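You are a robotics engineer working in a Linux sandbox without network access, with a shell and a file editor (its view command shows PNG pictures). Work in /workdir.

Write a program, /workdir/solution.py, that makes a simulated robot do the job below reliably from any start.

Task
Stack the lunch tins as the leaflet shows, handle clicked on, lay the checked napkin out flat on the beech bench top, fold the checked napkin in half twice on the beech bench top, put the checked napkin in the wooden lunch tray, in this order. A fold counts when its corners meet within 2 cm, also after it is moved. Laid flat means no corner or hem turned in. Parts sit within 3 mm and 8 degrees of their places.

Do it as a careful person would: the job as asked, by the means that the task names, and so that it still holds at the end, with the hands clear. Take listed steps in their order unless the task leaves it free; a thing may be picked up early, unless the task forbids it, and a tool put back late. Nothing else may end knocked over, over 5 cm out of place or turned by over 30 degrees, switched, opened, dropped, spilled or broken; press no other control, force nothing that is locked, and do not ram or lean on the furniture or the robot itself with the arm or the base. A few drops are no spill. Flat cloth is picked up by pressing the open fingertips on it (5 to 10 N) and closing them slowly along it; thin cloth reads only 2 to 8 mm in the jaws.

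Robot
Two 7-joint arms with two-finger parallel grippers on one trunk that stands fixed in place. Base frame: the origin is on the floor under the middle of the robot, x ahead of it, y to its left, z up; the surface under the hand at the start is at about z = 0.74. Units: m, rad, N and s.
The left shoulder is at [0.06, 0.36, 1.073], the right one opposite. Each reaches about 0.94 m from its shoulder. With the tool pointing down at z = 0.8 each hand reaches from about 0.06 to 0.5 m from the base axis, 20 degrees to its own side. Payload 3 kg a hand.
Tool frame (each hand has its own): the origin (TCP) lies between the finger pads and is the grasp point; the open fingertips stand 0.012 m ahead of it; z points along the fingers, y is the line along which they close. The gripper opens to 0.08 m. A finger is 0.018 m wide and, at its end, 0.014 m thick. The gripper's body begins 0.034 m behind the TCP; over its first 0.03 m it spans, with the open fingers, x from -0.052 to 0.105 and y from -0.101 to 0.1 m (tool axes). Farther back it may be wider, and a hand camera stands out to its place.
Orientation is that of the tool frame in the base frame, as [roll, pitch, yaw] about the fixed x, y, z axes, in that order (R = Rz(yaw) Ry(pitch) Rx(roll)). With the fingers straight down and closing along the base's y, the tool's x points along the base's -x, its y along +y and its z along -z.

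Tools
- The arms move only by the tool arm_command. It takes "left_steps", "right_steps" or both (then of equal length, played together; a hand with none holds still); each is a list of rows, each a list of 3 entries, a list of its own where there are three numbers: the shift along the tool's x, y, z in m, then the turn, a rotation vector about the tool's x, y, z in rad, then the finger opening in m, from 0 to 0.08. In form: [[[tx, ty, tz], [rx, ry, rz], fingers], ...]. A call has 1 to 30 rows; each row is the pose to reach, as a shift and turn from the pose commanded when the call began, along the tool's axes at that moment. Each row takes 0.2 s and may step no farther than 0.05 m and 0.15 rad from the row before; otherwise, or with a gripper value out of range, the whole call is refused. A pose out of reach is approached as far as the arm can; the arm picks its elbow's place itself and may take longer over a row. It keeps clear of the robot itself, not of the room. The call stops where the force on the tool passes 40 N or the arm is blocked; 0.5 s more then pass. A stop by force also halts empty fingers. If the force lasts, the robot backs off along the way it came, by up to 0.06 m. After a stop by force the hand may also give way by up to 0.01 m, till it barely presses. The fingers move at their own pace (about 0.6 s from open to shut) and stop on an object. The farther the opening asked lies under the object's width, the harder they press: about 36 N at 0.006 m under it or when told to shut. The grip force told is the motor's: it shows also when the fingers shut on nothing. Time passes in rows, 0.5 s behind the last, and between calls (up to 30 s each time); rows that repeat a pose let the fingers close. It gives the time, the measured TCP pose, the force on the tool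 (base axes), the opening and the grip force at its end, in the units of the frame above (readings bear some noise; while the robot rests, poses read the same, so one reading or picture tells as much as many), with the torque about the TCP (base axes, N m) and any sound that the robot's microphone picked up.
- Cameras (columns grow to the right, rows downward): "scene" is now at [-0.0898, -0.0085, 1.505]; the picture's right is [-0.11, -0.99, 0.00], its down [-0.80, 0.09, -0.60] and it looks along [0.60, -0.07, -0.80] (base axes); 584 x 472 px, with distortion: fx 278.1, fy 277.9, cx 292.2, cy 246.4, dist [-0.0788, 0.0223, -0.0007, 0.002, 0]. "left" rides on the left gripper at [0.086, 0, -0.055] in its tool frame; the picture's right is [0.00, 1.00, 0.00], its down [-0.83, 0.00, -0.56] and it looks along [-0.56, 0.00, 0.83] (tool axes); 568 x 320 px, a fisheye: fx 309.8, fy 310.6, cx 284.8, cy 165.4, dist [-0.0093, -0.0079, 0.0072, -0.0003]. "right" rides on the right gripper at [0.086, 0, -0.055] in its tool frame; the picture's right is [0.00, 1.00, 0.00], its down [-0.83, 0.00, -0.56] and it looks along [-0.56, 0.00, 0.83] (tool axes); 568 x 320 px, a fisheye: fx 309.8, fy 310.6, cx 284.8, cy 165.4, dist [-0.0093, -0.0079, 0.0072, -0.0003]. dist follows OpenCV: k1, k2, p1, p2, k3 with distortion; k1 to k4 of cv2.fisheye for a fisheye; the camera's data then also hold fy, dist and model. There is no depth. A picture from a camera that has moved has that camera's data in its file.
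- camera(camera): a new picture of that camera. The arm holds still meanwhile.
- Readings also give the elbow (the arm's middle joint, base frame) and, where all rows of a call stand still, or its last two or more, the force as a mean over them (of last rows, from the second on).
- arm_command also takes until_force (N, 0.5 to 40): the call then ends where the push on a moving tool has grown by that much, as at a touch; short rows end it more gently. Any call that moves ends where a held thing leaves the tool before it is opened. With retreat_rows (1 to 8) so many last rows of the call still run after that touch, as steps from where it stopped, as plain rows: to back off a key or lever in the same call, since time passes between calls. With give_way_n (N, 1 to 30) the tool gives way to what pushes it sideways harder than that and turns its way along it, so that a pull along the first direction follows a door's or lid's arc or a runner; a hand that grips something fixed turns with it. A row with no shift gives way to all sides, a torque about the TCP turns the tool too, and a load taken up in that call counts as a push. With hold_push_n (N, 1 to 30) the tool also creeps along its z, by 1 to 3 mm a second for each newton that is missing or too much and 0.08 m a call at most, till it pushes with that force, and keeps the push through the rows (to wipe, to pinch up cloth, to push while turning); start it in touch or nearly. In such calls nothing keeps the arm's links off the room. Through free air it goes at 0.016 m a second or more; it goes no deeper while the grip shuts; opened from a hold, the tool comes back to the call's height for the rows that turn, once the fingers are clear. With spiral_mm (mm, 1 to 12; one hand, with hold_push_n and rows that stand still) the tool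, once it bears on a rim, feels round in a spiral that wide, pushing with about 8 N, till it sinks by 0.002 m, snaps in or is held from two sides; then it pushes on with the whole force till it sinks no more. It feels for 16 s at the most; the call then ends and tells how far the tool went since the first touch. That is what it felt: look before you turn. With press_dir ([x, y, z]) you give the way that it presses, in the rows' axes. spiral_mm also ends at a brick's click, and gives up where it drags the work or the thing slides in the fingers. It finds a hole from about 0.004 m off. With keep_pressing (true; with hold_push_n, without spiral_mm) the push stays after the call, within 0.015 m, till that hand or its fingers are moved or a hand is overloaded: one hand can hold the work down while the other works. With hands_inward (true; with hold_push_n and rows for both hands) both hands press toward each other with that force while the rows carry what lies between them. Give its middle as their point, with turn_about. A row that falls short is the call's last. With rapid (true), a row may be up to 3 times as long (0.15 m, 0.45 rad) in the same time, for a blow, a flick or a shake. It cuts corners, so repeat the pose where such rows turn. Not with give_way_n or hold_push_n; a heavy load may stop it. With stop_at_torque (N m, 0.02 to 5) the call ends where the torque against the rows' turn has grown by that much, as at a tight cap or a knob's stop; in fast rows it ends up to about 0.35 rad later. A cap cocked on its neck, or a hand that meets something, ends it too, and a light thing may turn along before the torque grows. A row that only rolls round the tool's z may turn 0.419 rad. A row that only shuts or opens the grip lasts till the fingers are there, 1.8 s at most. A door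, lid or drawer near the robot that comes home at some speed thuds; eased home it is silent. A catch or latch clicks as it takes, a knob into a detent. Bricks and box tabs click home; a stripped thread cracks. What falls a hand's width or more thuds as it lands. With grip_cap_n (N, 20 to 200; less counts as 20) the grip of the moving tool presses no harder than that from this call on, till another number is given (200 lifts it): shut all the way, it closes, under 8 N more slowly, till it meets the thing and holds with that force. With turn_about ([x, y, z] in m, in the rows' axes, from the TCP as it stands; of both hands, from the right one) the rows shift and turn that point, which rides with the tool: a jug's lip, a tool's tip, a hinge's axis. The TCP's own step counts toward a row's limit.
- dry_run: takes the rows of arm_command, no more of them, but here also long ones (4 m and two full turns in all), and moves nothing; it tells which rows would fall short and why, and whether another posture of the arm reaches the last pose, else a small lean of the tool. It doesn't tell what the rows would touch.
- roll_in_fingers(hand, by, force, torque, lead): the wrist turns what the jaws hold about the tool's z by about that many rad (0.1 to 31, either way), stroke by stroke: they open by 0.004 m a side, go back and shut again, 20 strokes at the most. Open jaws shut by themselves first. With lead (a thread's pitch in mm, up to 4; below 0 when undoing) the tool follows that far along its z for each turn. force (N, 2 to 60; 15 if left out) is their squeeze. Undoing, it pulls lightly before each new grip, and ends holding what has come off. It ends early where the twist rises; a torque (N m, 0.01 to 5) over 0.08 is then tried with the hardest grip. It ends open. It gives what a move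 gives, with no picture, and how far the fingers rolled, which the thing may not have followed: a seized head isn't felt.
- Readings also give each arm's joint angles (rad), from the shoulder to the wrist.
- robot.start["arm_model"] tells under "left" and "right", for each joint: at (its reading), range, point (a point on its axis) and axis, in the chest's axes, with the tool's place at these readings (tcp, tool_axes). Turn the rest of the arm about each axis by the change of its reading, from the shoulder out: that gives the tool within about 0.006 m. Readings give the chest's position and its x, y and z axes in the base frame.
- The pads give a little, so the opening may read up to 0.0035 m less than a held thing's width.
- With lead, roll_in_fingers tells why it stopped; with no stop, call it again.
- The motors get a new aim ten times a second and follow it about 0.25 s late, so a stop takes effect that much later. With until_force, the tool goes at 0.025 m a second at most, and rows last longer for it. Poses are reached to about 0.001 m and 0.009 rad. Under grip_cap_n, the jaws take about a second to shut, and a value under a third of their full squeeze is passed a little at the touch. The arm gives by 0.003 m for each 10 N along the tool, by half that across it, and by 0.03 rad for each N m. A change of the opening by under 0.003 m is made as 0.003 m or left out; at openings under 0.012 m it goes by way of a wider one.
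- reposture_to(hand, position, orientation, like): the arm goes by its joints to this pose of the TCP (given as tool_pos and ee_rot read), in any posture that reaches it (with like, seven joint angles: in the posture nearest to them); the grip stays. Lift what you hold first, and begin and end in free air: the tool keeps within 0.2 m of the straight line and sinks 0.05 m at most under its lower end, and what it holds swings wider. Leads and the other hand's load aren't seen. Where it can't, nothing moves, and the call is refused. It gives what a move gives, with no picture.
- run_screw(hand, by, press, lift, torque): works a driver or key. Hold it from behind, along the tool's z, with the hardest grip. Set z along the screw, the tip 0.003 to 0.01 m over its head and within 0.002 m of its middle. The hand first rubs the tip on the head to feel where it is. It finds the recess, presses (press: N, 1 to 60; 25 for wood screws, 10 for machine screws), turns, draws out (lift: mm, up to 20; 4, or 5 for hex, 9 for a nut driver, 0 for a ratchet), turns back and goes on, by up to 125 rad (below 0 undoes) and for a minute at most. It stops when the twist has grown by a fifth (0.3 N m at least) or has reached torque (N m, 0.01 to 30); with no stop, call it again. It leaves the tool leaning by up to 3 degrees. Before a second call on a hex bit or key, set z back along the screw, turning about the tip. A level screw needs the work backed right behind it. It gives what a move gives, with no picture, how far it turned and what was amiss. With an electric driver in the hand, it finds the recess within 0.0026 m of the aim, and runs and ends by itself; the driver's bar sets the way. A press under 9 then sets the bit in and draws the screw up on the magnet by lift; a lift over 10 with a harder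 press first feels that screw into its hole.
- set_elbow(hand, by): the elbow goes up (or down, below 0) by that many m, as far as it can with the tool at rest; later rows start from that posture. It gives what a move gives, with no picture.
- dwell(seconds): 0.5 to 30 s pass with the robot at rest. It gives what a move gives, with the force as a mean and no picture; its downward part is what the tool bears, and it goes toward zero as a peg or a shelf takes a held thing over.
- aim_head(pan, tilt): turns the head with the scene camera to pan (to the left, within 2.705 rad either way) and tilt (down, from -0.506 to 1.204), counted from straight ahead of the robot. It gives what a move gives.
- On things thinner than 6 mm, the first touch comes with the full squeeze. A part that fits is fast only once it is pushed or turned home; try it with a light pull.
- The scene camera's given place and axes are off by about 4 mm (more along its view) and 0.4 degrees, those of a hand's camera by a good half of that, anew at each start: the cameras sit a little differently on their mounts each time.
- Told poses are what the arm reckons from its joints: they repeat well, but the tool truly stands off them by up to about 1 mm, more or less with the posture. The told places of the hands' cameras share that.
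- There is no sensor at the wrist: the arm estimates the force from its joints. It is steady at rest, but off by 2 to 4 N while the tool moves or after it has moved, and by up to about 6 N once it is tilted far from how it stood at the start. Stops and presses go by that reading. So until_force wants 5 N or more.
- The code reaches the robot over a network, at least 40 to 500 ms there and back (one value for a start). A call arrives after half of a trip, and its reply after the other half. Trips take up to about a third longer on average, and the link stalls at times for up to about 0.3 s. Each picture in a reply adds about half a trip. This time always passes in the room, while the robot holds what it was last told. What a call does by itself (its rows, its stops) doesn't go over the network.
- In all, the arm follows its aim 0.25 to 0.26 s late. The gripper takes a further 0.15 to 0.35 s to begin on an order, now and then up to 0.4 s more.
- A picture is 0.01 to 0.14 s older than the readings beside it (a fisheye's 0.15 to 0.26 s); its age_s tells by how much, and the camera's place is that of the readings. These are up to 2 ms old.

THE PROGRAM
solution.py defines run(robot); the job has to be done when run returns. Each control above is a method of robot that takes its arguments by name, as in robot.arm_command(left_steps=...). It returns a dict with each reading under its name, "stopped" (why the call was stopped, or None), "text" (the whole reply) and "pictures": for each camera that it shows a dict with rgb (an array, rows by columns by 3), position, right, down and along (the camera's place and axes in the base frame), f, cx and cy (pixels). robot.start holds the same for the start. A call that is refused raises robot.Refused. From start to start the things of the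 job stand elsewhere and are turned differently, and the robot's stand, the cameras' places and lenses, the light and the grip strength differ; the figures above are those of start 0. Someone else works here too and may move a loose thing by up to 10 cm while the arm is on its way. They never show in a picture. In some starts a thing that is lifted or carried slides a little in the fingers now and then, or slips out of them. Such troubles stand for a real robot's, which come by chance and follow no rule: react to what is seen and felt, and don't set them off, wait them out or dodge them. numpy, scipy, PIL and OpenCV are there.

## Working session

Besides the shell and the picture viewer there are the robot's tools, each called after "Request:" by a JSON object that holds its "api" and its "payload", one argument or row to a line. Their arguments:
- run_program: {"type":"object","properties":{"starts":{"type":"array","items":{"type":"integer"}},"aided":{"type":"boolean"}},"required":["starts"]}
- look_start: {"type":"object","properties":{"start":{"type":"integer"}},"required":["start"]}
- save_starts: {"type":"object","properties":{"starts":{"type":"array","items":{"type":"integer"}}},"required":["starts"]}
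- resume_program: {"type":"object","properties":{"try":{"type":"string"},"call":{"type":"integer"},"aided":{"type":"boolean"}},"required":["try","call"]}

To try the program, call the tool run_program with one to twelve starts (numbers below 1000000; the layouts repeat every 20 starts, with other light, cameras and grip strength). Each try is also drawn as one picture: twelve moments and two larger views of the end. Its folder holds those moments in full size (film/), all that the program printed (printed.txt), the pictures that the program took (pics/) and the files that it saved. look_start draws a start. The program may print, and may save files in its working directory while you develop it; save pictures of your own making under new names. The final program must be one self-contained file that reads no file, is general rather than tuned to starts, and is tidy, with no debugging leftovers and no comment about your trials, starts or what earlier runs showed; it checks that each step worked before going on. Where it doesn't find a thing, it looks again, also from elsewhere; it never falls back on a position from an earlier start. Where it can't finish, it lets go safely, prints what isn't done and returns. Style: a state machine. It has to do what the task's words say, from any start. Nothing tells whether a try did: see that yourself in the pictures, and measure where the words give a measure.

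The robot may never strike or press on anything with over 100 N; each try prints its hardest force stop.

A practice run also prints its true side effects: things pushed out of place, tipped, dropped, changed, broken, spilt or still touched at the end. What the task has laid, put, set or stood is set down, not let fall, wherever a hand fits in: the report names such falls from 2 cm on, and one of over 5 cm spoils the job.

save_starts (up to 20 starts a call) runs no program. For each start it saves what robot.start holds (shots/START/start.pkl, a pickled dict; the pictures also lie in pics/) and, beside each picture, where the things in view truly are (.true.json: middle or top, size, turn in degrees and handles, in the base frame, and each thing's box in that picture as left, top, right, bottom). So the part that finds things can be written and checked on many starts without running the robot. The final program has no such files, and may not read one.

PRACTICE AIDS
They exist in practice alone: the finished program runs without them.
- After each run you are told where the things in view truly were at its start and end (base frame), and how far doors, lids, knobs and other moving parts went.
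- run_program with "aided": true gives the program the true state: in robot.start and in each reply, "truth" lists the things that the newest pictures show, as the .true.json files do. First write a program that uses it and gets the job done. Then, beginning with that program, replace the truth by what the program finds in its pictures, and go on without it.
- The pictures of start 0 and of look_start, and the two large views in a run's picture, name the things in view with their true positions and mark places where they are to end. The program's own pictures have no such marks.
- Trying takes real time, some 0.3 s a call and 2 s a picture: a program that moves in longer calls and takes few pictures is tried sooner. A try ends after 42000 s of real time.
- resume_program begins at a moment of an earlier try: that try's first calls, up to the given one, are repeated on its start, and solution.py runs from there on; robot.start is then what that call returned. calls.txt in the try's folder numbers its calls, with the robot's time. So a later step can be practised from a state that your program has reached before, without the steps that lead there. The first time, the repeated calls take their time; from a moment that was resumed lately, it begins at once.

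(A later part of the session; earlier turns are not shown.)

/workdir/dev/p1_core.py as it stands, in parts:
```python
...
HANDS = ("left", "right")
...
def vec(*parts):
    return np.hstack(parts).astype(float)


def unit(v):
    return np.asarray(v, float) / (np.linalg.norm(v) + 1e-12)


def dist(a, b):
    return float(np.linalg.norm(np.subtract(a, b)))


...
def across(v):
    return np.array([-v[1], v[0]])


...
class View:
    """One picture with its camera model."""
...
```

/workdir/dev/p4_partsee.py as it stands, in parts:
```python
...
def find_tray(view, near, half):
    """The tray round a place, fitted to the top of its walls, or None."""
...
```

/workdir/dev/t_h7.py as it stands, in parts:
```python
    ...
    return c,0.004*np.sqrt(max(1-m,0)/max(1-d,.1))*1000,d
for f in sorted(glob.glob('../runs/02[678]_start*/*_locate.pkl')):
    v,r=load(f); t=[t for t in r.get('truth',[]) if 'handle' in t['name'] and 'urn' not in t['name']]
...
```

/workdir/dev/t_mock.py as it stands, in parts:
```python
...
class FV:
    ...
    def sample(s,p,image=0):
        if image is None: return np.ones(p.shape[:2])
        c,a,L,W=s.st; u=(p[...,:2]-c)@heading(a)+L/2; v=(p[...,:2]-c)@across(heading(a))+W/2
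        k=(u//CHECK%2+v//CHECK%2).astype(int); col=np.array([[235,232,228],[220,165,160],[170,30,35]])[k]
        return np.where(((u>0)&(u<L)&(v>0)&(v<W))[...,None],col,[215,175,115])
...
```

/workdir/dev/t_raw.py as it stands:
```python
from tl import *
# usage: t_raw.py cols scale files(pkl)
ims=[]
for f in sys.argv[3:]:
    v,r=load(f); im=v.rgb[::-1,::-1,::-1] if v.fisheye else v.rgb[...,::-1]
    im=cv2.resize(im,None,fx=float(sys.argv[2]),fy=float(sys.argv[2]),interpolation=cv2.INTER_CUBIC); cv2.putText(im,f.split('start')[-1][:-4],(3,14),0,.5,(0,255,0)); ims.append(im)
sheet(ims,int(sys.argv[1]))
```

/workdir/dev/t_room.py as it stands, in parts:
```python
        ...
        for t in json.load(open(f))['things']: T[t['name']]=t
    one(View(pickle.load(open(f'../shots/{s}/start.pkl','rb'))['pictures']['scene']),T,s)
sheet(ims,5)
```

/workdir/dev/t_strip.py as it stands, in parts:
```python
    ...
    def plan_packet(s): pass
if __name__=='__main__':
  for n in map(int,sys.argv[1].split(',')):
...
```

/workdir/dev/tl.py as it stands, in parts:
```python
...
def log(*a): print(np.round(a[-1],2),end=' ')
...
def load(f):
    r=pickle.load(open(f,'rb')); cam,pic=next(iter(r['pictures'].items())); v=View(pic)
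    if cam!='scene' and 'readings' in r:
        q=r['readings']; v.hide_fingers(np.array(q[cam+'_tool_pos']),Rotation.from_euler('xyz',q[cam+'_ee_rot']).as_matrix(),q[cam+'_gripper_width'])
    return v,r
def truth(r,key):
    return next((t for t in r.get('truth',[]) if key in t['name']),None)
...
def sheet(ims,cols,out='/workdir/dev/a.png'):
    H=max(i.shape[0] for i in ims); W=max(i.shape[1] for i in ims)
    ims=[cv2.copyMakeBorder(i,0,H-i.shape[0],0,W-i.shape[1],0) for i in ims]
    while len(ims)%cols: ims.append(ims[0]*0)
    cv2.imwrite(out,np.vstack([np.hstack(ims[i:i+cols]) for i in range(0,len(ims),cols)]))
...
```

View /workdir/dev/a.png

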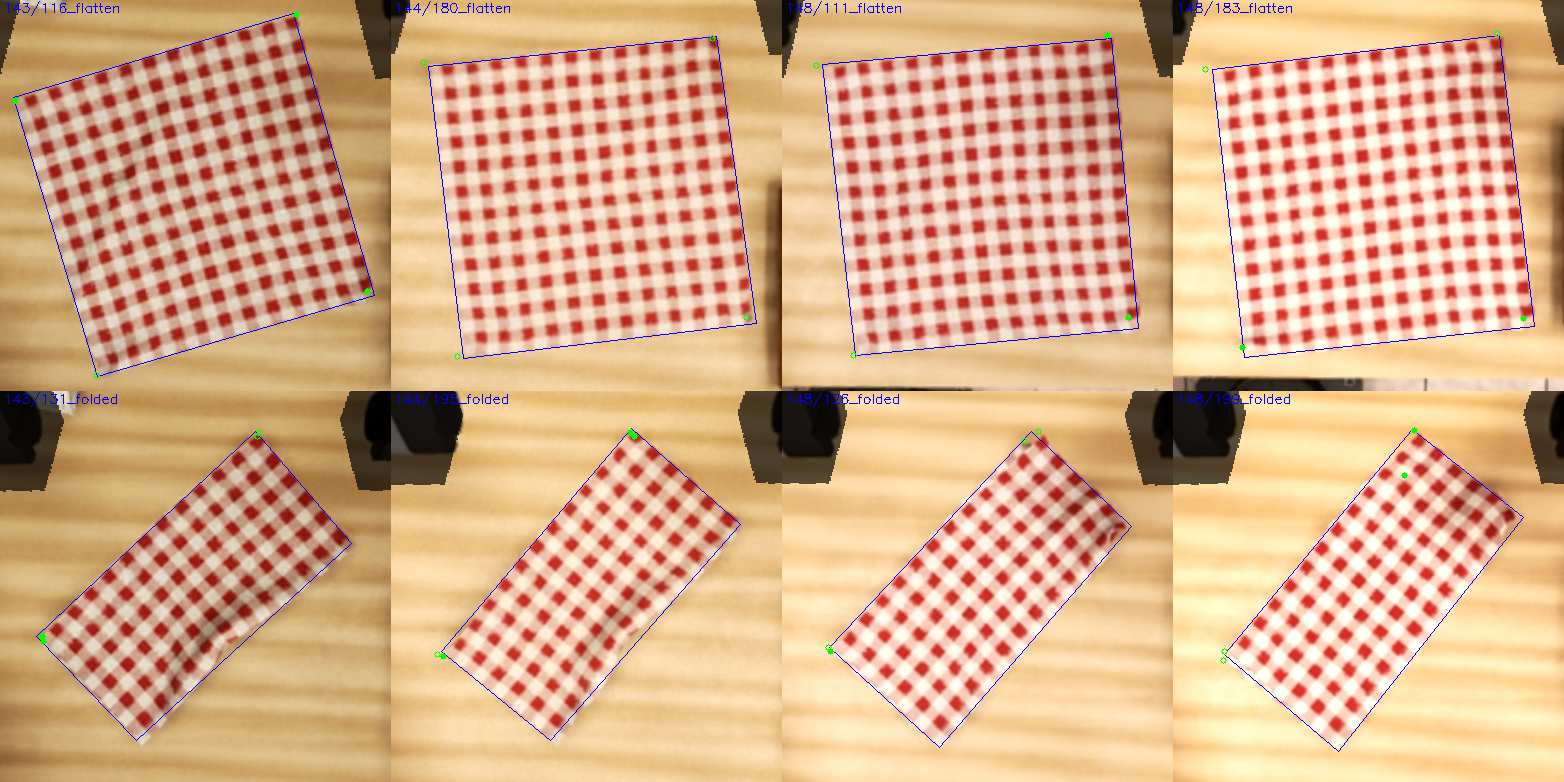

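```bash
cd /workdir/dev; cat tl.py; cat t_bias.py | head -30; R=../runs/057_start; ls ${R}148/*.pkl | head -40; python3 t_raw.py 2 1.4 ${R}148/113_on_border.pkl ${R}148/114_on_border.pkl ${R}148/111_flatten.pkl ${R}143/116_flatten.pkl
```

```text
import sys,pickle,glob,os
src=''.join(open('/workdir/dev/'+f).read() for f in sorted(os.listdir('/workdir/dev')) if f.startswith('p') and f[1].isdigit())
def log(*a): print(np.round(a[-1],2),end=' ')
exec(compile(src,'parts','exec'))
def load(f):
    r=pickle.load(open(f,'rb')); cam,pic=next(iter(r['pictures'].items())); v=View(pic)
    if cam!='scene' and 'readings' in r:
        q=r['readings']; v.hide_fingers(np.array(q[cam+'_tool_pos']),Rotation.from_euler('xyz',q[cam+'_ee_rot']).as_matrix(),q[cam+'_gripper_width'])
    return v,r
def truth(r,key):
    return next((t for t in r.get('truth',[]) if key in t['name']),None)
def canvas(P,sc=1):
    im=P.rgb[::-1,::-1,::-1].astype(np.uint8).copy(); im[~P.seen[::-1,::-1]]//=3
    im=cv2.resize(im,None,fx=sc,fy=sc); n=P.rgb.shape[0]
    return im,lambda xy:np.int32(np.round((n-1-(np.asarray(xy)[...,:2]-P.origin)[...,::-1]/P.cell+0.5)*sc-0.5))
def sheet(ims,cols,out='/workdir/dev/a.png'):
    H=max(i.shape[0] for i in ims); W=max(i.shape[1] for i in ims)
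    ims=[cv2.copyMakeBorder(i,0,H-i.shape[0],0,W-i.shape[1],0) for i in ims]
    while len(ims)%cols: ims.append(ims[0]*0)
    cv2.imwrite(out,np.vstack([np.hstack(ims[i:i+cols]) for i in range(0,len(ims),cols)]))
def draw_cloth(f,half=0.25,cell=0.0015,sc=1):
    v,r=load(f); t=truth(r,'napkin'); c=t['centre'] if t else v.place+v.axes[2]*(0.74-v.place[2])/v.axes[2][2]
    P=Plan(v,c,half,0.742,cell); C=Cloth(P); im,px=canvas(P,sc)
    if len(C.outline): cv2.polylines(im,[px(C.outline)],True,(255,0,0))
    for p,q in C.hems(): cv2.line(im,px(p.tip+p.inward*.02),px(q.tip+q.inward*.02),(0,255,255),2)
    for k in C.corners:
        cv2.line(im,px(k.tip),px(k.tip+k.inward*0.03),(0,160,0),2); cv2.putText(im,'%d/%.0f'%(k.match*100,k.grade*100),px(k.tip-k.inward*0.015)-[20,0],0,.4,(0,0,0))
    fl=C.flatness()
    t=truth(r,'napkin')
    if t:
        for q in t['own_corners']: cv2.circle(im,px(q),3,(255,0,255),-1 if q[2]<0.746 else 1)
    cv2.putText(im,f.split('start')[-1][:-4]+' %.2f f%.2f g%.0f T%.2f'%(C.area/NAPKIN**2,fl[0],fl[1]*1000,t['lies_open'] if t else 0),(3,12),0,.45,(0,255,0))
    return im
def crop(f,key='napkin',half=90,size=334):
    v,r=load(f); t=truth(r,key); cx,cy=np.int32(v.project(t['centre'])) if t else (292,200)
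    im=cv2.copyMakeBorder(v.rgb[...,::-1],half,half,half,half,0)[cy:cy+2*half,cx:cx+2*half]
    im=cv2.resize(im,(size,size),interpolation=cv2.INTER_CUBIC); cv2.putText(im,f.split('start')[-1][:-4],(3,12),0,.45,(0,255,0)); return im
def overlay(v,items,box=None,sc=3):
    im=cv2.resize(v.rgb[...,::-1],None,fx=sc,fy=sc,interpolation=cv2.INTER_CUBIC); allp=[]
    for shape,fr in items:
        pts,ways=fr.place(shape[:,:3]),shape[:,3:6]@fr.axes.T
        sides=np.cross(ways,pts-v.place); sides/=np.linalg.norm(sides,axis=1,keepdims=True); st=(sides@fr.axes[:,2:])**2; sides*=np.sqrt(shape[:,6:7]**2*(1-st)+shape[:,7:]**2*st)/2
        for e in (pts+sides,pts-sides):
            for p in (v.project(e)+0.5)*sc-0.5: cv2.circle(im,np.int32(p*16),16,(0,255,0),-1,cv2.LINE_AA,4); allp.append(p)
    lo=np.int32(np.clip(np.min(allp,0)-15,0,None)); hi=np.int32(np.max(allp,0)+15)
    return np.ascontiguousarray(im[lo[1]:hi[1],lo[0]:hi[0]][::-1,::-1])
def true_frame(r,key,z=None):
    t=truth(r,key); return upright(t['centre'][:2],t['foot_top_z'][1] if z is None else z,np.radians(t['yaw']))
def diff(a,b):
    return np.round((a.point-b.point)*1000,1).tolist(),np.round(np.degrees(Rotation.from_matrix(a.axes@b.axes.T).as_rotvec()),1).tolist()
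STAND=(0.02,0.02,0.003,1e-5,1e-5,0.2); HELD=(0.005,0.005,0.005,0.05,0.05,0.05)
from tl import *
fs=sorted(glob.glob('../runs/025_start*/*_in_hand.pkl')+glob.glob('../runs/025_start*/*_debug.pkl')+[f for n in('017','019','021','044','046','048') for f in glob.glob(f'../runs/024_start*/{n}_tin.pkl')])
data=[]
for f in fs:
    v,r=load(f); q=r['readings']
    if abs(q['left_gripper_width']-0.0036)>0.001: continue
    t=max((t for t in r['truth'] if 'enamel tin' in t['name']),key=lambda t:t['centre'][2])
    data.append((f,Edges(v),upright(t['centre'][:2],t['centre'][2]+0.0225,np.radians(t['yaw']))))
print(len(data))
for zb,rb,side in ((0,0,0),(0.0395,0.048,0),(0.040,0.048,0),(0.040,0.0475,0),(0.0395,0.048,1),(0.040,0.048,1),(0.040,0.0478,1)):
    D=[]
    for f,E,f0 in data:
        sh=TIN; eye=(E.view.place-f0.point)@f0.axes
        if zb: b=ring(-zb*UP,rb,0,0,120); sh=np.vstack([sh,b[b[:,:2]@eye[:2]>rb**2]])
        if side:
            for sg in(-1,1):
                p=vec(rb*heading(bearing(eye)+sg*np.arccos(rb/np.hypot(*eye[:2]))),0); sh=np.vstack([sh,bar(p-0.006*UP,p-0.037*UP,0,0,16)])
        g=E.fit(sh,E.fit(sh,f0,HELD,10),HELD,4); D.append(vec(np.degrees(Rotation.from_matrix(g.axes@f0.axes.T).as_rotvec()),E.strength(sh,g)))
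    print(zb,rb,side,np.round(np.mean(D,0),2),np.round(np.std(D,0),2))
../runs/057_start148/003_run.pkl
../runs/057_start148/005_search.pkl
../runs/057_start148/007_survey.pkl
../runs/057_start148/009_locate.pkl
../runs/057_start148/015_put_on.pkl
../runs/057_start148/021_survey.pkl
../runs/057_start148/023_locate.pkl
../runs/057_start148/029_put_on.pkl
../runs/057_start148/035_survey.pkl
../runs/057_start148/037_locate.pkl
../runs/057_start148/043_put_on.pkl
../runs/057_start148/050_survey.pkl
../runs/057_start148/052_locate.pkl
../runs/057_start148/058_put_on.pkl
../runs/057_start148/065_survey.pkl
../runs/057_start148/068_locate.pkl
../runs/057_start148/070_locate.pkl
../runs/057_start148/078_flatten.pkl
../runs/057_start148/080_close_look.pkl
../runs/057_start148/089_take_far_end.pkl
../runs/057_start148/100_take_apex.pkl
../runs/057_start148/111_flatten.pkl
../runs/057_start148/113_on_border.pkl
../runs/057_start148/114_on_border.pkl
../runs/057_start148/121_hung.pkl
../runs/057_start148/126_folded.pkl
../runs/057_start148/131_locate.pkl
../runs/057_start148/133_flatten.pkl
../runs/057_start148/135_close_look.pkl
../runs/057_start148/144_take_far_end.pkl
../runs/057_start148/155_take_apex.pkl
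../runs/057_start148/166_flatten.pkl
../runs/057_start148/168_close_look.pkl
../runs/057_start148/169_close_look.pkl
../runs/057_start148/183_flatten.pkl
../runs/057_start148/185_on_border.pkl
../runs/057_start148/186_on_border.pkl
../runs/057_start148/193_hung.pkl
../runs/057_start148/199_folded.pkl
../runs/057_start148/204_locate.pkl
```

View /workdir/dev/a.png

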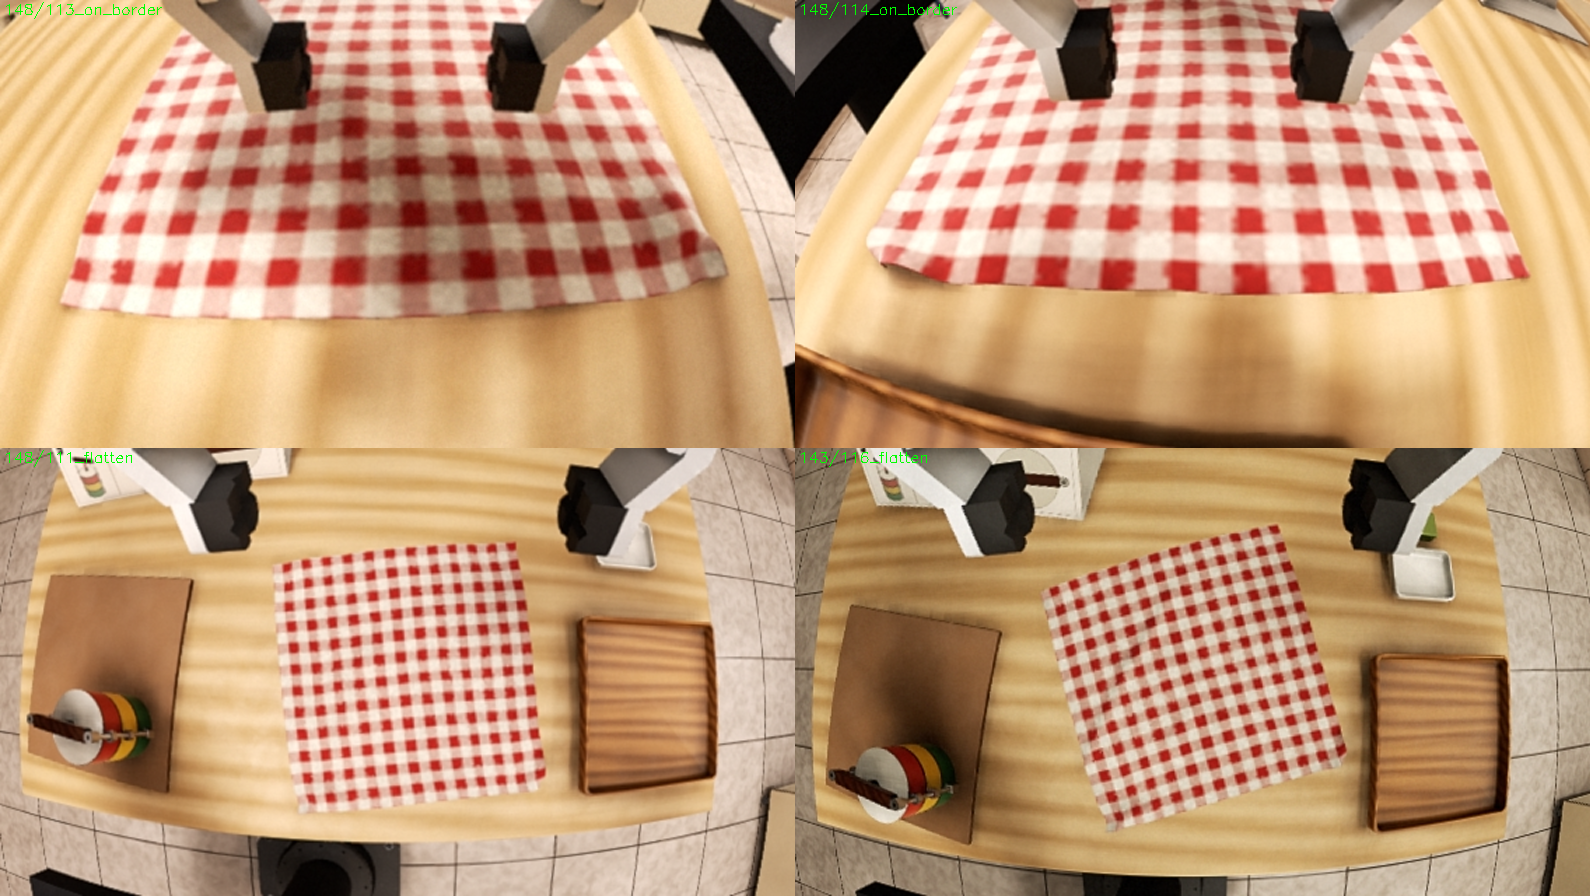

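```bash
cd /workdir/dev; cat > t_pad.py <<'E'
from tl import *
import pickle
ims=[]
for s in range(20):
    r=pickle.load(open(f'../shots/{s}/start.pkl','rb'))
    for h in HANDS:
        im=r['pictures'][h]['rgb'][::-1,::-1,::-1][0:100,100:470].copy()
        cv2.putText(im,f'{s}{h[0]}',(160,14),0,.5,(0,255,0)); ims.append(im)
sheet(ims,4)
E
python3 t_pad.py; cat p4_partsee.py | head -120
```

```text
# ---------------------------------------------------------------- seeing the tins

RODS = np.array([[-0.056, 0.0, 0.0], [0.056, 0.0, 0.0]])
TIN_RADIUS = 0.048
ROD_TOP = 0.157


@dataclass(frozen=True)
class Frame:
    """Where a part is: the middle of its top, and its axes, with x through its holes or rods and z up."""
    point: np.ndarray
    axes: np.ndarray

    @property
    def yaw(self):
        return bearing(self.axes[:, 0])

    def place(self, points):
        return self.point + np.asarray(points) @ self.axes.T

    def moved(self, shift, rotvec):
        return Frame(self.point + shift, turn(rotvec) @ self.axes)

    def carried(self, before, after):
        """Where it gets to when it is held while the hand goes from one pose to another."""
        swing = after.axes @ before.axes.T
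        return Frame(after.point + swing @ (self.point - before.point), swing @ self.axes)


def upright(xy, z, yaw=0.0):
    return Frame(vec(xy, z), turn(UP * yaw))


def ring(centre, radius, width, height, count):
    """Rows of point, direction, width and height that describe a level ring with an edge on either side."""
    return np.array([vec(centre + radius * vec(heading(a), 0), across(heading(a)), 0, width, height)
                     for a in np.linspace(0, 2 * np.pi, count, endpoint=False)])


def bar(start, end, width, height, count):
    """The same for a straight piece."""
    return np.array([vec(p, unit(np.subtract(end, start)), width, height) for p in np.linspace(start, end, count)])


RIM = ring(-0.001 * UP, 0.0467, 0.0033, 0.0036, 90)
EYELETS = np.vstack([ring(rod - 0.0014 * UP, 0.0055, 0.0038, 0, 24) for rod in RODS])
TIN = np.vstack([RIM, EYELETS])
LID = ring(0, TIN_RADIUS, 0, 0, 90)
SOCKETS = np.vstack([ring(rod, 0.0046, 0.0048, 0, 24) for rod in RODS])
HANDLE = np.vstack([SOCKETS, bar(RODS[0] * 0.8, RODS[1] * 0.8, 0.018, 0, 40)])
HANDLE_ON_SIDE = np.vstack([bar(RODS[0] * 0.8, RODS[1] * 0.8, 0.0145, 0, 40),
                            *(bar(rod + (0, -0.006, -0.009), rod + (0, 0.006, -0.009), 0.014, 0.014, 12) for rod in RODS)])
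WALLS = np.vstack([bar(vec(0.1225 * way - 0.11 * across(way), 0), vec(0.1225 * way + 0.11 * across(way), 0), 0.005, 0, 30)
                   for way in map(heading, np.arange(4) * np.pi / 2)])
STANDING = 0.02, 0.02, 0.004, 1e-5, 1e-5, 0.2
HELD = 0.005, 0.005, 0.005, 0.05, 0.05, 0.05


def rods(rim_height):
    """The carrier's rods above the rim of its topmost tin."""
    top = UP * (ROD_TOP - rim_height)
    return np.vstack([piece for rod in RODS for piece in (bar(rod + 0.004 * UP, rod + top - 0.015 * UP, 0.0055, 0, 24),
                                                          bar(rod + top - 0.011 * UP, rod + top - 0.002 * UP, 0.0038, 0, 8))])


class Edges:
    """Fits the rings and bars of a part to the edges in a picture."""

    def __init__(self, view):
        self.view = view
        self.image = np.log(cv2.GaussianBlur(view.rgb.astype(np.float32), (0, 0), 0.6) + 20)

    def _profiles(self, shape, frame, offsets):
        """The pieces in view, their normals in the picture, and how well both their edges show at offsets along those."""
        view = self.view
        points, ways = frame.place(shape[:, :3]), shape[:, 3:6] @ frame.axes.T
        sides = np.cross(ways, points - view.place)
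        sides /= np.linalg.norm(sides, axis=1, keepdims=True)
        steep = (sides @ frame.axes[:, 2:]) ** 2
        sides *= np.sqrt(shape[:, 6:7] ** 2 * (1 - steep) + shape[:, 7:] ** 2 * steep) / 2
        normals = (view.project(points + 1e-4 * ways) - view.project(points))[:, ::-1] * (-1, 1)
        normals /= np.linalg.norm(normals, axis=1, keepdims=True)
        seen = view.sample(points[None], view.clear)[0] > 0.99
        strengths = []
        for edge in (points + sides, points - sides):
            ends = [np.float32(view.project(edge)[:, None] + (offsets[:, None] + d) * normals[:, None]) for d in (-0.6, 0.6)]
            a, b = (cv2.remap(self.image, uv, None, cv2.INTER_LINEAR, borderMode=cv2.BORDER_REPLICATE) for uv in ends)
            change = np.linalg.norm(a - b, axis=-1)
            strengths.append(change / (change + 0.25))
        return points[seen], normals[seen], np.mean(strengths, 0)[seen]

    def strength(self, shape, frame, leeway=0.0):
        """How well the shape shows there, from 0 to 1, give or take a few pixels."""
        profiles = self._profiles(shape, frame, np.linspace(-leeway, leeway, 5))[2]
        return float(profiles.max(1).sum() / max(len(profiles), len(shape) / 4))

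    def turned(self, shape, frame):
        """The frame turned about its z to where the shape shows best."""
        frames = [frame.moved(0, frame.axes[:, 2] * angle) for angle in np.radians(np.arange(-90, 90, 1.5))]
        return max(frames, key=lambda f: self.strength(shape, f, 1.0))

    def fit(self, shape, frame, doubt, reach=6.0):
        """The frame moved onto the edges nearby; doubt tells how far off its three shifts and three turns may be."""
        moved = np.zeros(6)
        for spread in np.geomspace(reach, 0.7, 14):
            offsets = np.linspace(-2.5, 2.5, 41) * spread
            points, normals, profiles = self._profiles(shape, frame, offsets)
            if not len(points):
                break
            odds = profiles ** 6 * np.exp(-0.5 * (offsets / spread) ** 2) + 1e-12
            misses = odds @ offsets / odds.sum(1)
            scatter = odds @ offsets ** 2 / odds.sum(1) - misses ** 2
            weights = profiles.max(1) ** 2 / (scatter + 0.3 * spread ** 2 + misses ** 2)
            motions = [np.eye(3)[k] + 0 * points for k in range(3)] + [np.cross(e, points - frame.point) for e in np.eye(3)]
            slopes = np.array([((self.view.project(points + 1e-4 * m) - self.view.project(points)) * normals).sum(1) / 1e-4
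                               for m in motions])
            prior = 1 / np.square(doubt)
            step = np.linalg.solve(slopes * weights @ slopes.T + np.diag(prior), slopes * weights @ misses - prior * moved)
```

View /workdir/dev/a.png

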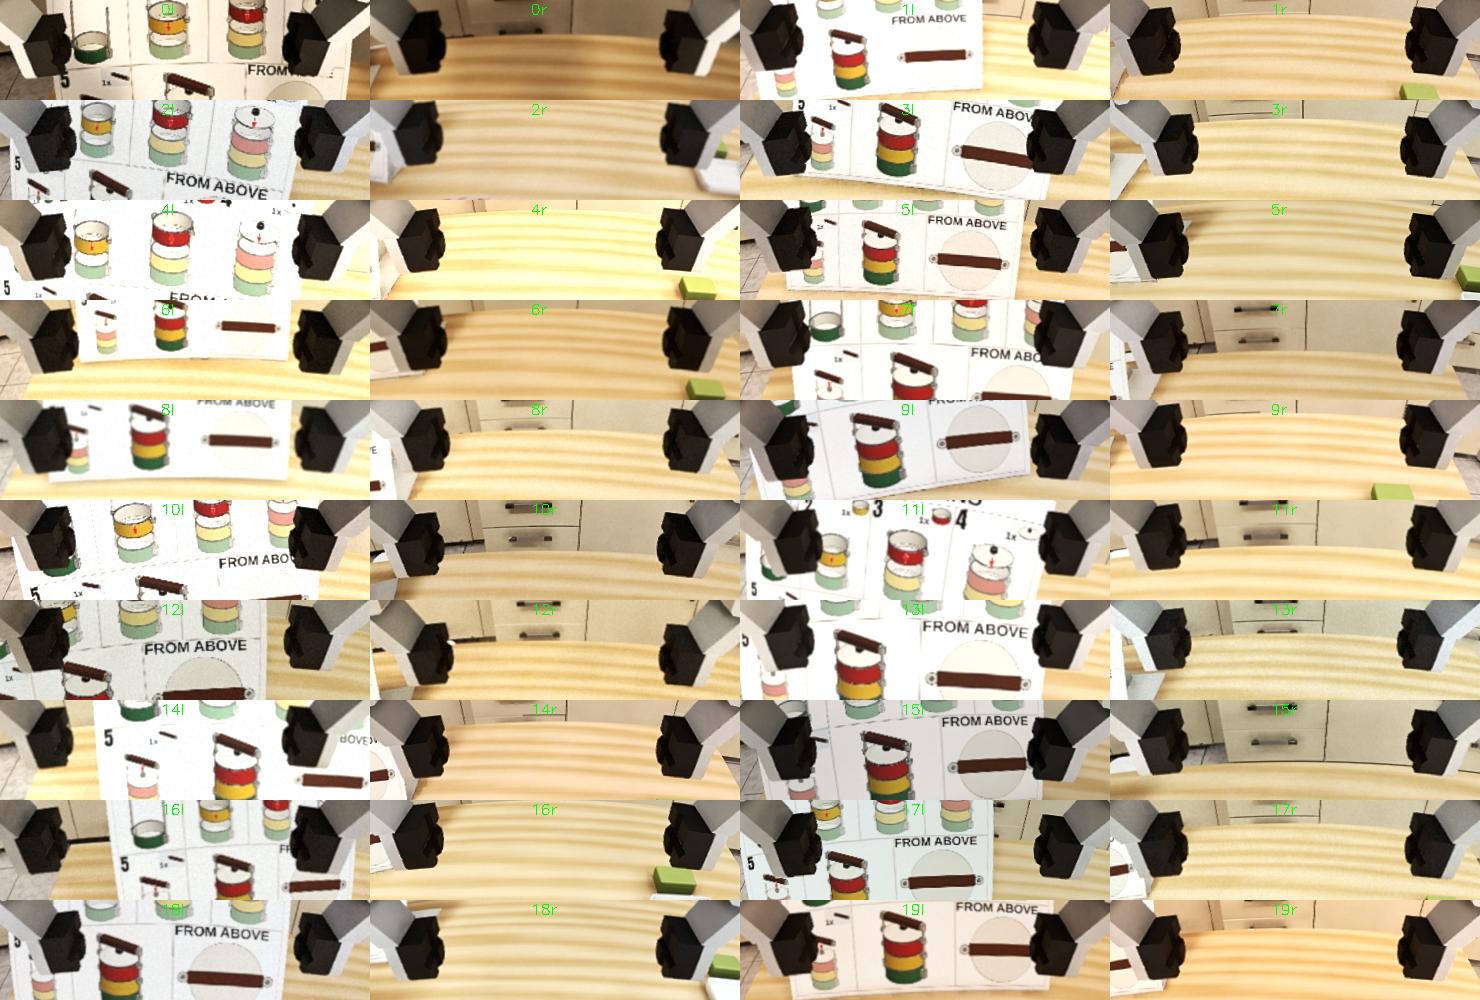

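```bash
cd /workdir/dev; cat > t_pad.py <<'E'
from tl import *
import pickle
DOWN=np.array([-0.83,0,-0.56]); DOWN/=np.linalg.norm(DOWN)
def tool(r,h): return np.array(r[h+'_tool_pos']),Rotation.from_euler('xyz',r[h+'_ee_rot']).as_matrix()
def pts(uv): return np.array([sg*np.outer(uv[:,0],[0,1,0])+np.outer(uv[:,1],DOWN) for sg in(1,-1)])
g=np.stack(np.meshgrid(np.arange(.03,.07,.0001),np.arange(-.02,.02,.0001),indexing='ij'),-1)
ims=[];data=[]
for s in range(20):
    r=pickle.load(open(f'../shots/{s}/start.pkl','rb'))
    for h in HANDS:
        v=View(r['pictures'][h]); p,A=tool(r,h); data.append((v,p,A))
def patch(v,p,A,d):
    L=np.log(v.rgb.astype(np.float32).max(-1)+8)
    return np.array([v.sample((p+(q-d)@A.T).reshape(400,400,3),L) for q in pts(g.reshape(-1,2))])
D=np.zeros((40,3))
for it in range(3):
    M=np.mean([1/(1+np.exp((patch(*e,d)-4.2)*6)) for e,d in zip(data,D)],(0,1))
    c=max(cv2.findContours((M>.5).astype(np.uint8),cv2.RETR_EXTERNAL,cv2.CHAIN_APPROX_NONE)[0],key=len)
    poly=cv2.approxPolyDP(c,3.0,True)[:,0,::-1]*.0001+(.03,-.02)
    a,b=poly,np.roll(poly,-1,0)
    E=np.vstack([np.linspace(x,y,int(dist(x,y)/.001)+2)[1:-1] for x,y in zip(a,b)]); N=np.vstack([[across(unit(y-x))]*int(dist(x,y)/.001) for x,y in zip(a,b) if dist(x,y)>=.001])
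    if np.mean(((E-E.mean(0))*N).sum(1))<0: N=-N
    for i,(v,p,A) in enumerate(data):
        L=np.log(cv2.GaussianBlur(v.rgb.astype(np.float32).max(-1),(0,0),1)+8)
        def cost(d):
            o,n=[v.sample(p+(pts(E+k*N)-d/1000)@A.T,L) for k in(.0007,-.0007)]
            return -np.tanh(o-n).mean()
        x=min((vec(a,b,c) for a in range(-6,7,2) for b in range(-6,7,2) for c in range(-6,7,2)),key=cost)
        x=optimize.minimize(cost,x,method='Nelder-Mead',options=dict(initial_simplex=x+np.vstack([np.zeros(3),np.eye(3)]),xatol=.02,fatol=1e-4))
        D[i]=x.x/1000
        if it==2: print(i//2,np.round(x.x,1),round(x.fun,2),end=' | ')
    print('\n',D.mean(0)*1000,D.std(0)*1000); D-=D.mean(0)
print(np.round(poly*1000,1).tolist())
im=cv2.cvtColor(np.uint8(M*255),cv2.COLOR_GRAY2BGR); cv2.polylines(im,[np.int32((poly-(.03,-.02))[:,::-1]/.0001)],True,(0,0,255)); cv2.imwrite('a.png',im)
E
python3 t_pad.py
```

```text
Traceback (most recent call last):
  File "/workdir/dev/t_pad.py", line 17, in <module>
    M=np.mean([1/(1+np.exp((patch(*e,d)-4.2)*6)) for e,d in zip(data,D)],(0,1))
                            ~~~~~^^^^^^
  File "/workdir/dev/t_pad.py", line 14, in patch
    return np.array([v.sample((p+(q-d)@A.T).reshape(400,400,3),L) for q in pts(g.reshape(-1,2))])
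                              ~~~~~~~~~~~~~~~~~~~~~^^^^^^^^^^^
ValueError: cannot reshape array of size 481200 into shape (400,400,3)
```

View /workdir/dev/a.png

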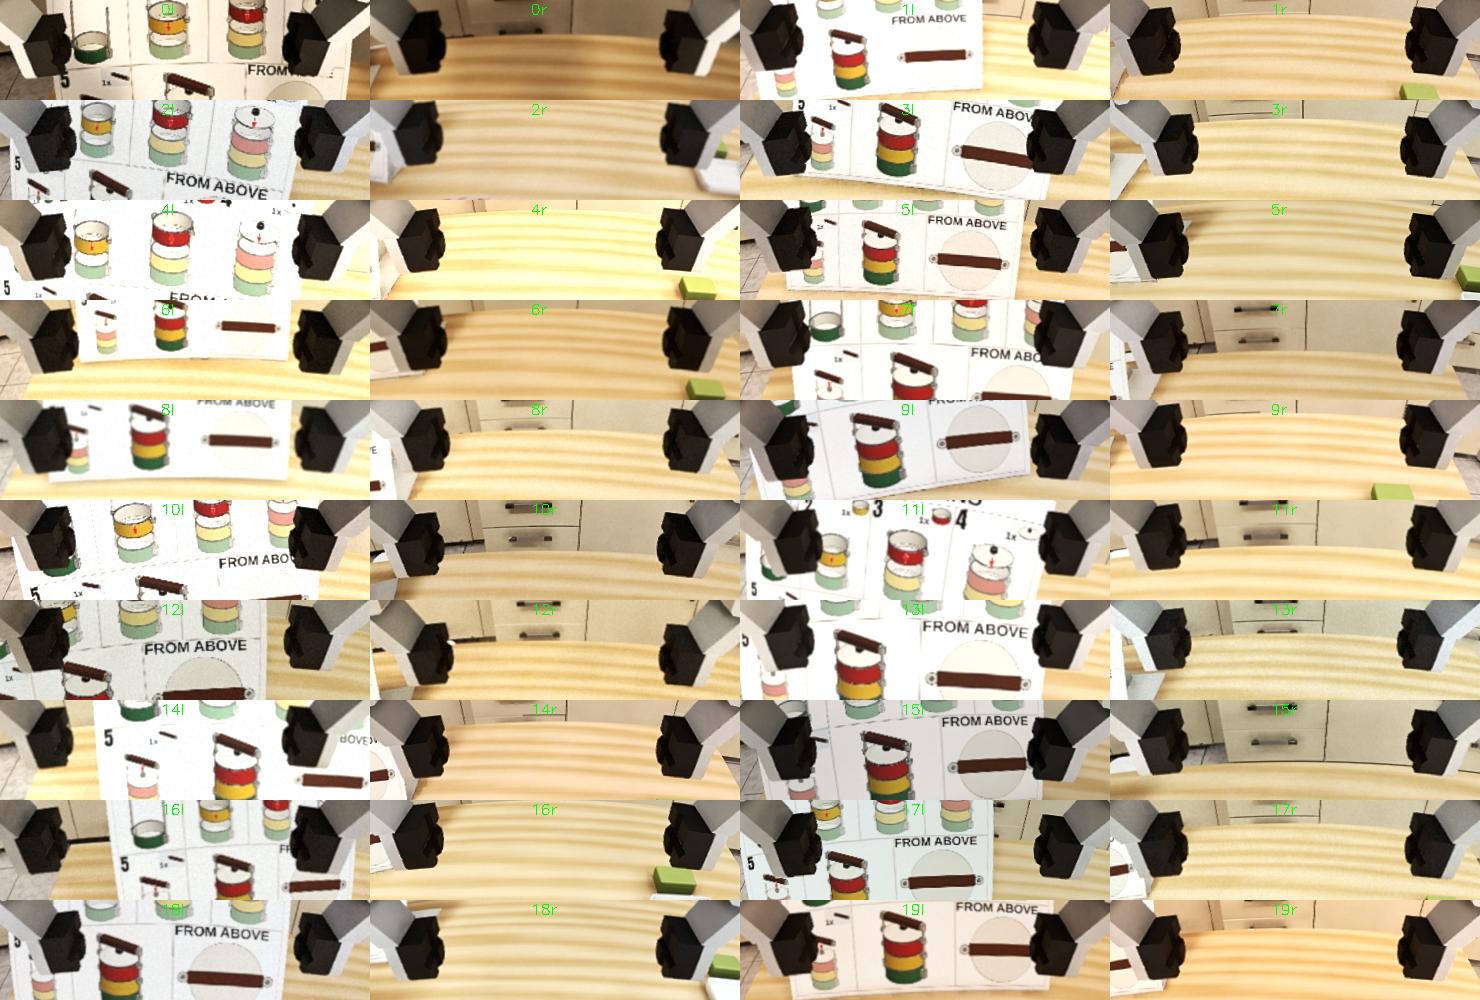

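```bash
cd /workdir/dev; sed -i 's/reshape(400,400,3)/reshape(*g.shape[:2],3)/' t_pad.py; python3 t_pad.py
```

```text
 [-1.12148597  0.09798323  0.38943143] [3.66222638 0.78246935 2.37035535]

 [ 0.12288749  0.28479528 -0.27425578] [3.66609564 0.99419628 2.22868299]
0 [-2.  -0.2  0. ] -0.46 | 0 [-1.9  0.   2. ] -0.45 | 1 [ 2.3  1.6 -2.2] -0.46 | 1 [ 3.9  0.1 -1.9] -0.46 | 2 [ 5.9  1.8 -4. ] -0.45 | 2 [ 4.7 -0.7 -2.4] -0.45 | 3 [ 6.4 -0.1 -4.3] -0.46 | 3 [ 4.2  0.2 -2.3] -0.46 | 4 [-1.6  0.4 -0.2] -0.45 | 4 [ 4.2  0.2 -2.1] -0.46 | 5 [-3.6  0.2  1.8] -0.46 | 5 [-2.   0.7  1.7] -0.46 | 6 [-1.5  0.4 -0.5] -0.46 | 6 [-0.9  1.9  1.3] -0.45 | 7 [ 1.8  0.3 -1.9] -0.46 | 7 [ 0.3  1.1 -0.3] -0.46 | 8 [ 7.2  1.  -4.9] -0.45 | 8 [ 4.5  0.4 -2.3] -0.46 | 9 [ 5.3  0.2 -4.1] -0.46 | 9 [-5.6  1.7  3.8] -0.46 | 10 [-4.2  0.8  2.2] -0.45 | 10 [-1.8  0.1  1.9] -0.46 | 11 [-1.7  0.3 -0.2] -0.45 | 11 [ 2.8 -0.9 -0.8] -0.46 | 12 [-5.2 -0.4  1.6] -0.46 | 12 [-5.3 -0.5  3.6] -0.46 | 13 [-6.   0.1  2. ] -0.46 | 13 [ 0.3 -2.2 -0.3] -0.46 | 14 [ 0.6 -0.1 -1.6] -0.46 | 14 [-2.9 -0.5  2.4] -0.46 | 15 [ 5.5  0.5 -3.8] -0.46 | 15 [ 2.6  1.3 -0.9] -0.46 | 16 [-3.8  0.3  2. ] -0.45 | 16 [ 2.3  2.2 -0.2] -0.45 | 17 [ 3.7 -0.2 -3. ] -0.46 | 17 [-6.2 -1.4  4. ] -0.45 | 18 [-2.2 -1.1 -0.1] -0.46 | 18 [-1.7  0.4  1.7] -0.46 | 19 [ 5.8  0.3 -4. ] -0.46 | 19 [ 0.3  0.3 -0.2] -0.46 | 
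 [ 0.36095489  0.26283923 -0.42046089] [3.85955867 0.88280846 2.38138635]
[[30.0, 12.3], [43.6, 14.0], [70.0, 18.8], [70.0, 19.9], [30.0, 19.9]]
```

```bash
cd /workdir/dev; sed -i 's/    c=max(cv2.findContours/    M[:,315:]=0\n    c=max(cv2.findContours/' t_pad.py; python3 t_pad.py
```

```text
 [-0.52616903  0.2407564  -0.16179027] [2.17026155 1.45375871 2.59437819]

 [-0.2307852   0.24476679 -0.16036242] [2.21166943 1.46759992 2.58959775]
0 [ 0.3 -2.2 -2.7] -0.86 | 0 [ 0.8 -0.4 -0.1] -0.88 | 1 [-3.  -1.9  3.9] -0.87 | 1 [-5.7 -0.2  4.8] -0.89 | 2 [-1.3  1.6  1.6] -0.89 | 2 [-0.2 -0.4  3.4] -0.83 | 3 [-0.1 -1.3 -0.7] -0.89 | 3 [ 4.6  3.2 -5.1] -0.9 | 4 [-4.5 -0.7 -0.2] -0.88 | 4 [ 2.  -0.7 -0.4] -0.88 | 5 [ 1.2  0.2 -0. ] -0.88 | 5 [-1.9  2.4  0.2] -0.91 | 6 [-0.1  1.1 -1. ] -0.89 | 6 [0.7 0.7 1.5] -0.89 | 7 [-2.3 -0.1  4. ] -0.83 | 7 [ 2.   0.3 -1.8] -0.87 | 8 [-2.6 -0.1  1.9] -0.86 | 8 [0.8 1.8 0.5] -0.89 | 9 [-2.  -0.4 -1.7] -0.9 | 9 [1.6 0.9 1.9] -0.89 | 10 [ 2.1 -0.5 -0.5] -0.86 | 10 [-0.2  0.  -0.3] -0.89 | 11 [-1.6  2.9 -0.7] -0.88 | 11 [-1.3  0.9  3.7] -0.88 | 12 [-0.1 -2.4  0.1] -0.87 | 12 [ 1.3  0.8 -6.3] -0.85 | 13 [-1.1  0.9  1.3] -0.88 | 13 [ 3.8 -0.7 -1.9] -0.87 | 14 [ 3.6 -2.5 -1.9] -0.87 | 14 [ 2.3 -0.9 -3.1] -0.9 | 15 [ 0.4 -0.5 -3.9] -0.88 | 15 [-2.4  2.7  2.3] -0.88 | 16 [-2.7 -2.1  2.4] -0.87 | 16 [-1.8  1.5  4.5] -0.88 | 17 [ 0.   2.4 -2.5] -0.9 | 17 [-2.9  1.2  0.8] -0.89 | 18 [ 2.2  2.4 -3.5] -0.88 | 18 [ 0.1 -0.3 -2. ] -0.91 | 19 [ 1.   0.9 -2.3] -0.88 | 19 [-1.3 -0.7 -1.7] -0.88 | 
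 [-0.21449933  0.24335671 -0.13710181] [2.20511094 1.46548805 2.5986082 ]
[[37.8, -13.0], [47.4, -13.0], [54.1, -1.0], [48.0, 9.7], [40.7, 9.5], [39.9, 8.9], [38.2, 4.1], [38.7, 1.9], [36.4, -0.7], [35.5, -5.0], [35.7, -7.9], [37.4, -9.8], [37.1, -11.8]]
```

```bash
cd /workdir/dev; cat > t_pad2.py <<'E'
from tl import *
PAD=np.array([[37.6,-13],[47.4,-13],[54.1,-1],[48,9.7],[40.3,9.4],[35.5,-5.5]])/1000
DOWN=unit([-0.83,0,-0.56])
def mount(v,p,A):
    E=np.vstack([np.linspace(a,b,12)[1:-1] for a,b in zip(PAD,np.roll(PAD,-1,0))]); N=np.repeat([-across(unit(b-a)) for a,b in zip(PAD,np.roll(PAD,-1,0))],10,0)
    L=np.log(cv2.GaussianBlur(v.rgb.astype(np.float32).max(-1),(0,0),1)+8)
    def pts(uv): return np.array([sg*np.outer(uv[:,0],[0,1,0])+np.outer(uv[:,1],DOWN) for sg in(1,-1)])
    def cost(d):
        o,n=[v.sample(p+(pts(E+k*N)-d/1000)@A.T,L) for k in(.0007,-.0007)]
        return -np.tanh(o-n).mean()
    x=min((vec(c) for c in product(range(-6,7,2),repeat=3)),key=cost)
    x=optimize.minimize(cost,x,method='Nelder-Mead',options=dict(initial_simplex=x+np.vstack([np.zeros(3),np.eye(3)]),xatol=.02,fatol=1e-4))
    return x.x,x.fun
def tool(r,h): return np.array(r[h+'_tool_pos']),Rotation.from_euler('xyz',r[h+'_ee_rot']).as_matrix()
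if __name__=='__main__':
  E0=[];E1=[]
  for d in sorted(glob.glob('../runs/057_start*/'))+sorted(glob.glob('../runs/053_start*/')):
    m={h:[] for h in HANDS}
    for f in sorted(glob.glob(d+'*.pkl'))[:30]:
        v,r=load(f); h=next(iter(r['pictures']))
        if h in HANDS and r['readings'][h+'_gripper_width']>.0785 and len(m[h])<4: m[h].append(mount(v,*tool(r['readings'],h))[0])
    if not m['right']: continue
    out=d[-9:-1]+' '+' '.join(str(np.round(np.median(m[h],0),1))+'±%.1f'%np.std(m[h],0).max() for h in HANDS if m[h])
    for f in sorted(glob.glob(d+'*_locate.pkl')):
        v,r=load(f); t=truth(r,'tray')
        if 'right' not in r['pictures'] or not t: continue
        a=find_tray(v,np.array(t['centre'][:2]),0.13); v.place+=tool(r['readings'],'right')[1]@np.median(m['right'],0)/1000; b=find_tray(v,np.array(t['centre'][:2]),0.13)
        if a and b: E0.append(a.centre-t['centre'][:2]); E1.append(b.centre-t['centre'][:2]); out+='  tray %s -> %s'%(np.round(E0[-1]*1000,1),np.round(E1[-1]*1000,1)); break
    print(out)
  print(np.mean(E0,0),np.std(E0,0),np.mean(E1,0),np.std(E1,0))
E
python3 t_pad2.py
```

```text
Traceback (most recent call last):
  File "/workdir/dev/t_pad2.py", line 27, in <module>
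    a=find_tray(v,np.array(t['centre'][:2]),0.13); v.place+=tool(r['readings'],'right')[1]@np.median(m['right'],0)/1000; b=find_tray(v,np.array(t['centre'][:2]),0.13)
                           ~^^^^^^^^^^
KeyError: 'centre'
```

```bash
cd /workdir/dev; python3 -c "
from tl import *
v,r=load('../runs/057_start148/068_locate.pkl'); print([t for t in r['truth'] if 'tray' in t['name']])"; sed -i "s/t=truth(r,'tray')/t=next((t for t in r['truth'] if 'tray' in t['name'] and 'centre' in t),None)/" t_pad2.py; python3 t_pad2.py
```

```text
[{'name': 'lunch tray', 'top': [0.497, -0.469, 0.745], 'size': [0.24, 0.24], 'yaw': -92.0}, {'name': 'wooden lunch tray', 'centre': [0.497, -0.469, 0.755], 'size': [0.25, 0.25, 0.03], 'yaw': -92.0, 'tilt': 0, 'foot_top_z': [0.74, 0.77]}]
0.55 0.55 start140 [-3.1 -0.1  7.7]±0.2 [ 2.1 -1.4 -1.7]±0.6  tray [-1.4 -0.2] -> [-2.4 -1.6]
0.6 0.6 start141 [ 0.5  3.  -2.3]±0.1 [-1.2 -0.4  0.2]±0.4  tray [ 0.4 -2.5] -> [ 1.4 -2.8]
0.6 0.6 start143 [-1.4 -0.8  1.3]±0.2 [-3.6 -0.2  2.5]±0.4  tray [ 1.1 -2.3] -> [ 3.2 -2.4]
0.53 0.53 start144 [ 5.7  1.7 -5.5]±0.2 [0.3 4.1 0. ]±0.3  tray [ 1.6 -7.6] -> [ 1.3 -3.6]
0.6 0.55 start145 [-3.3  0.4  0.4]±0.2 [-0.9  1.9  4.5]±0.3  tray [ 3.3 -0.9] -> [2.7 1. ]
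0.53 0.52 start146 [-4.2  2.9  2. ]±0.2 [-0.2  2.6 -1.3]±0.3  tray [-3. -3.] -> [-2.1 -0.4]
0.53 0.53 start148 [ 0.9  1.3 -5.5]±0.3 [-1.7  2.8  0.1]±0.6  tray [-1.5 -3.7] -> [-0.  -0.9]
0.54 0.54 start150 [-3.2 -1.1  2.2]±0.4 [ 0.1  3.3 -0. ]±0.3  tray [ 2.1 -4.8] -> [ 2.1 -1.5]
0.53 0.53 start154 [ 0.6  0.3 -0.2]±0.3 [-0.9  0.7 -0.7]±0.7  tray [-2.6  0. ] -> [-1.4  0.8]
0.51 0.51 start157 [-1.   1.7 -0.6]±0.4 [-0.7  1.8  1.6]±0.3  tray [-0.   0.8] -> [-0.2  2.5]
0.56 0.57 start158 [ 3.5  2.5 -3.1]±0.4 [-2.3 -0.4  2.3]±0.8  tray [-4.4 -2. ] -> [-3.4 -2.4]
0.59 0.55 start110 [ 0.6 -2.2  0.4]±0.3 [-1.5  1.4  5.5]±0.4  tray [ 2.9 -1.1] -> [2.2 0.5]
0.56 0.55 start123 [-5.5  1.4  2.1]±0.3 [ 1.7  0.5 -2.3]±0.1  tray [ 2.8 -0.5] -> [2.3 0.4]
0.55 0.57 start125 [-4.9 -0.9  1.2]±0.3 [ 0.6 -1.3  4.2]±0.3  tray [6.1 0. ] -> [ 3.9 -1.7]
0.53 0.54 start126 [ 2.1 -1.7 -1.9]±0.4 [ 1.  -1.8 -1. ]±0.5  tray [-0.1  4.3] -> [-0.7  2.6]
0.51 0.52 start127 [-1.9  1.4  0.3]±0.4 [ 0.4  0.2 -0.9]±0.5  tray [ 1.8 -4.3] -> [ 1.7 -4.1]
0.51 0.5 start128 [ 0.3  0.2 -2.6]±0.2 [-4.3 -0.4  1.1]±0.8  tray [-4.1 -0. ] -> [-0.4 -0.9]
0.53 0.54 start131 [-2.  -0.6 -2.1]±0.3 [ 0.6 -1.1 -0.9]±0.2  tray [-0.8  0. ] -> [-0.9 -1.1]
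0.51 0.5 start133 [-1.8 -0.2  3.6]±0.2 [-4.5  0.1  6.1]±0.5  tray [-1.1 -2.1] -> [ 1.2 -1.6]
0.55 0.55 start135 [-1.  -1.9 -1.7]±0.3 [-2.6  1.7 -0.6]±0.3  tray [-5.4 -5. ] -> [-2.9 -3.4]
0.52 0.51 3_start2 [-0.9  0.8  1.4]±0.2 [-0.4 -0.5  3.2]±0.5  tray [0.2 0.4] -> [-0.6  0.4]
[-0.00010184 -0.00163826] [0.00277877 0.00251943] [ 0.00034287 -0.00097666] [0.00203539 0.00182242]
```

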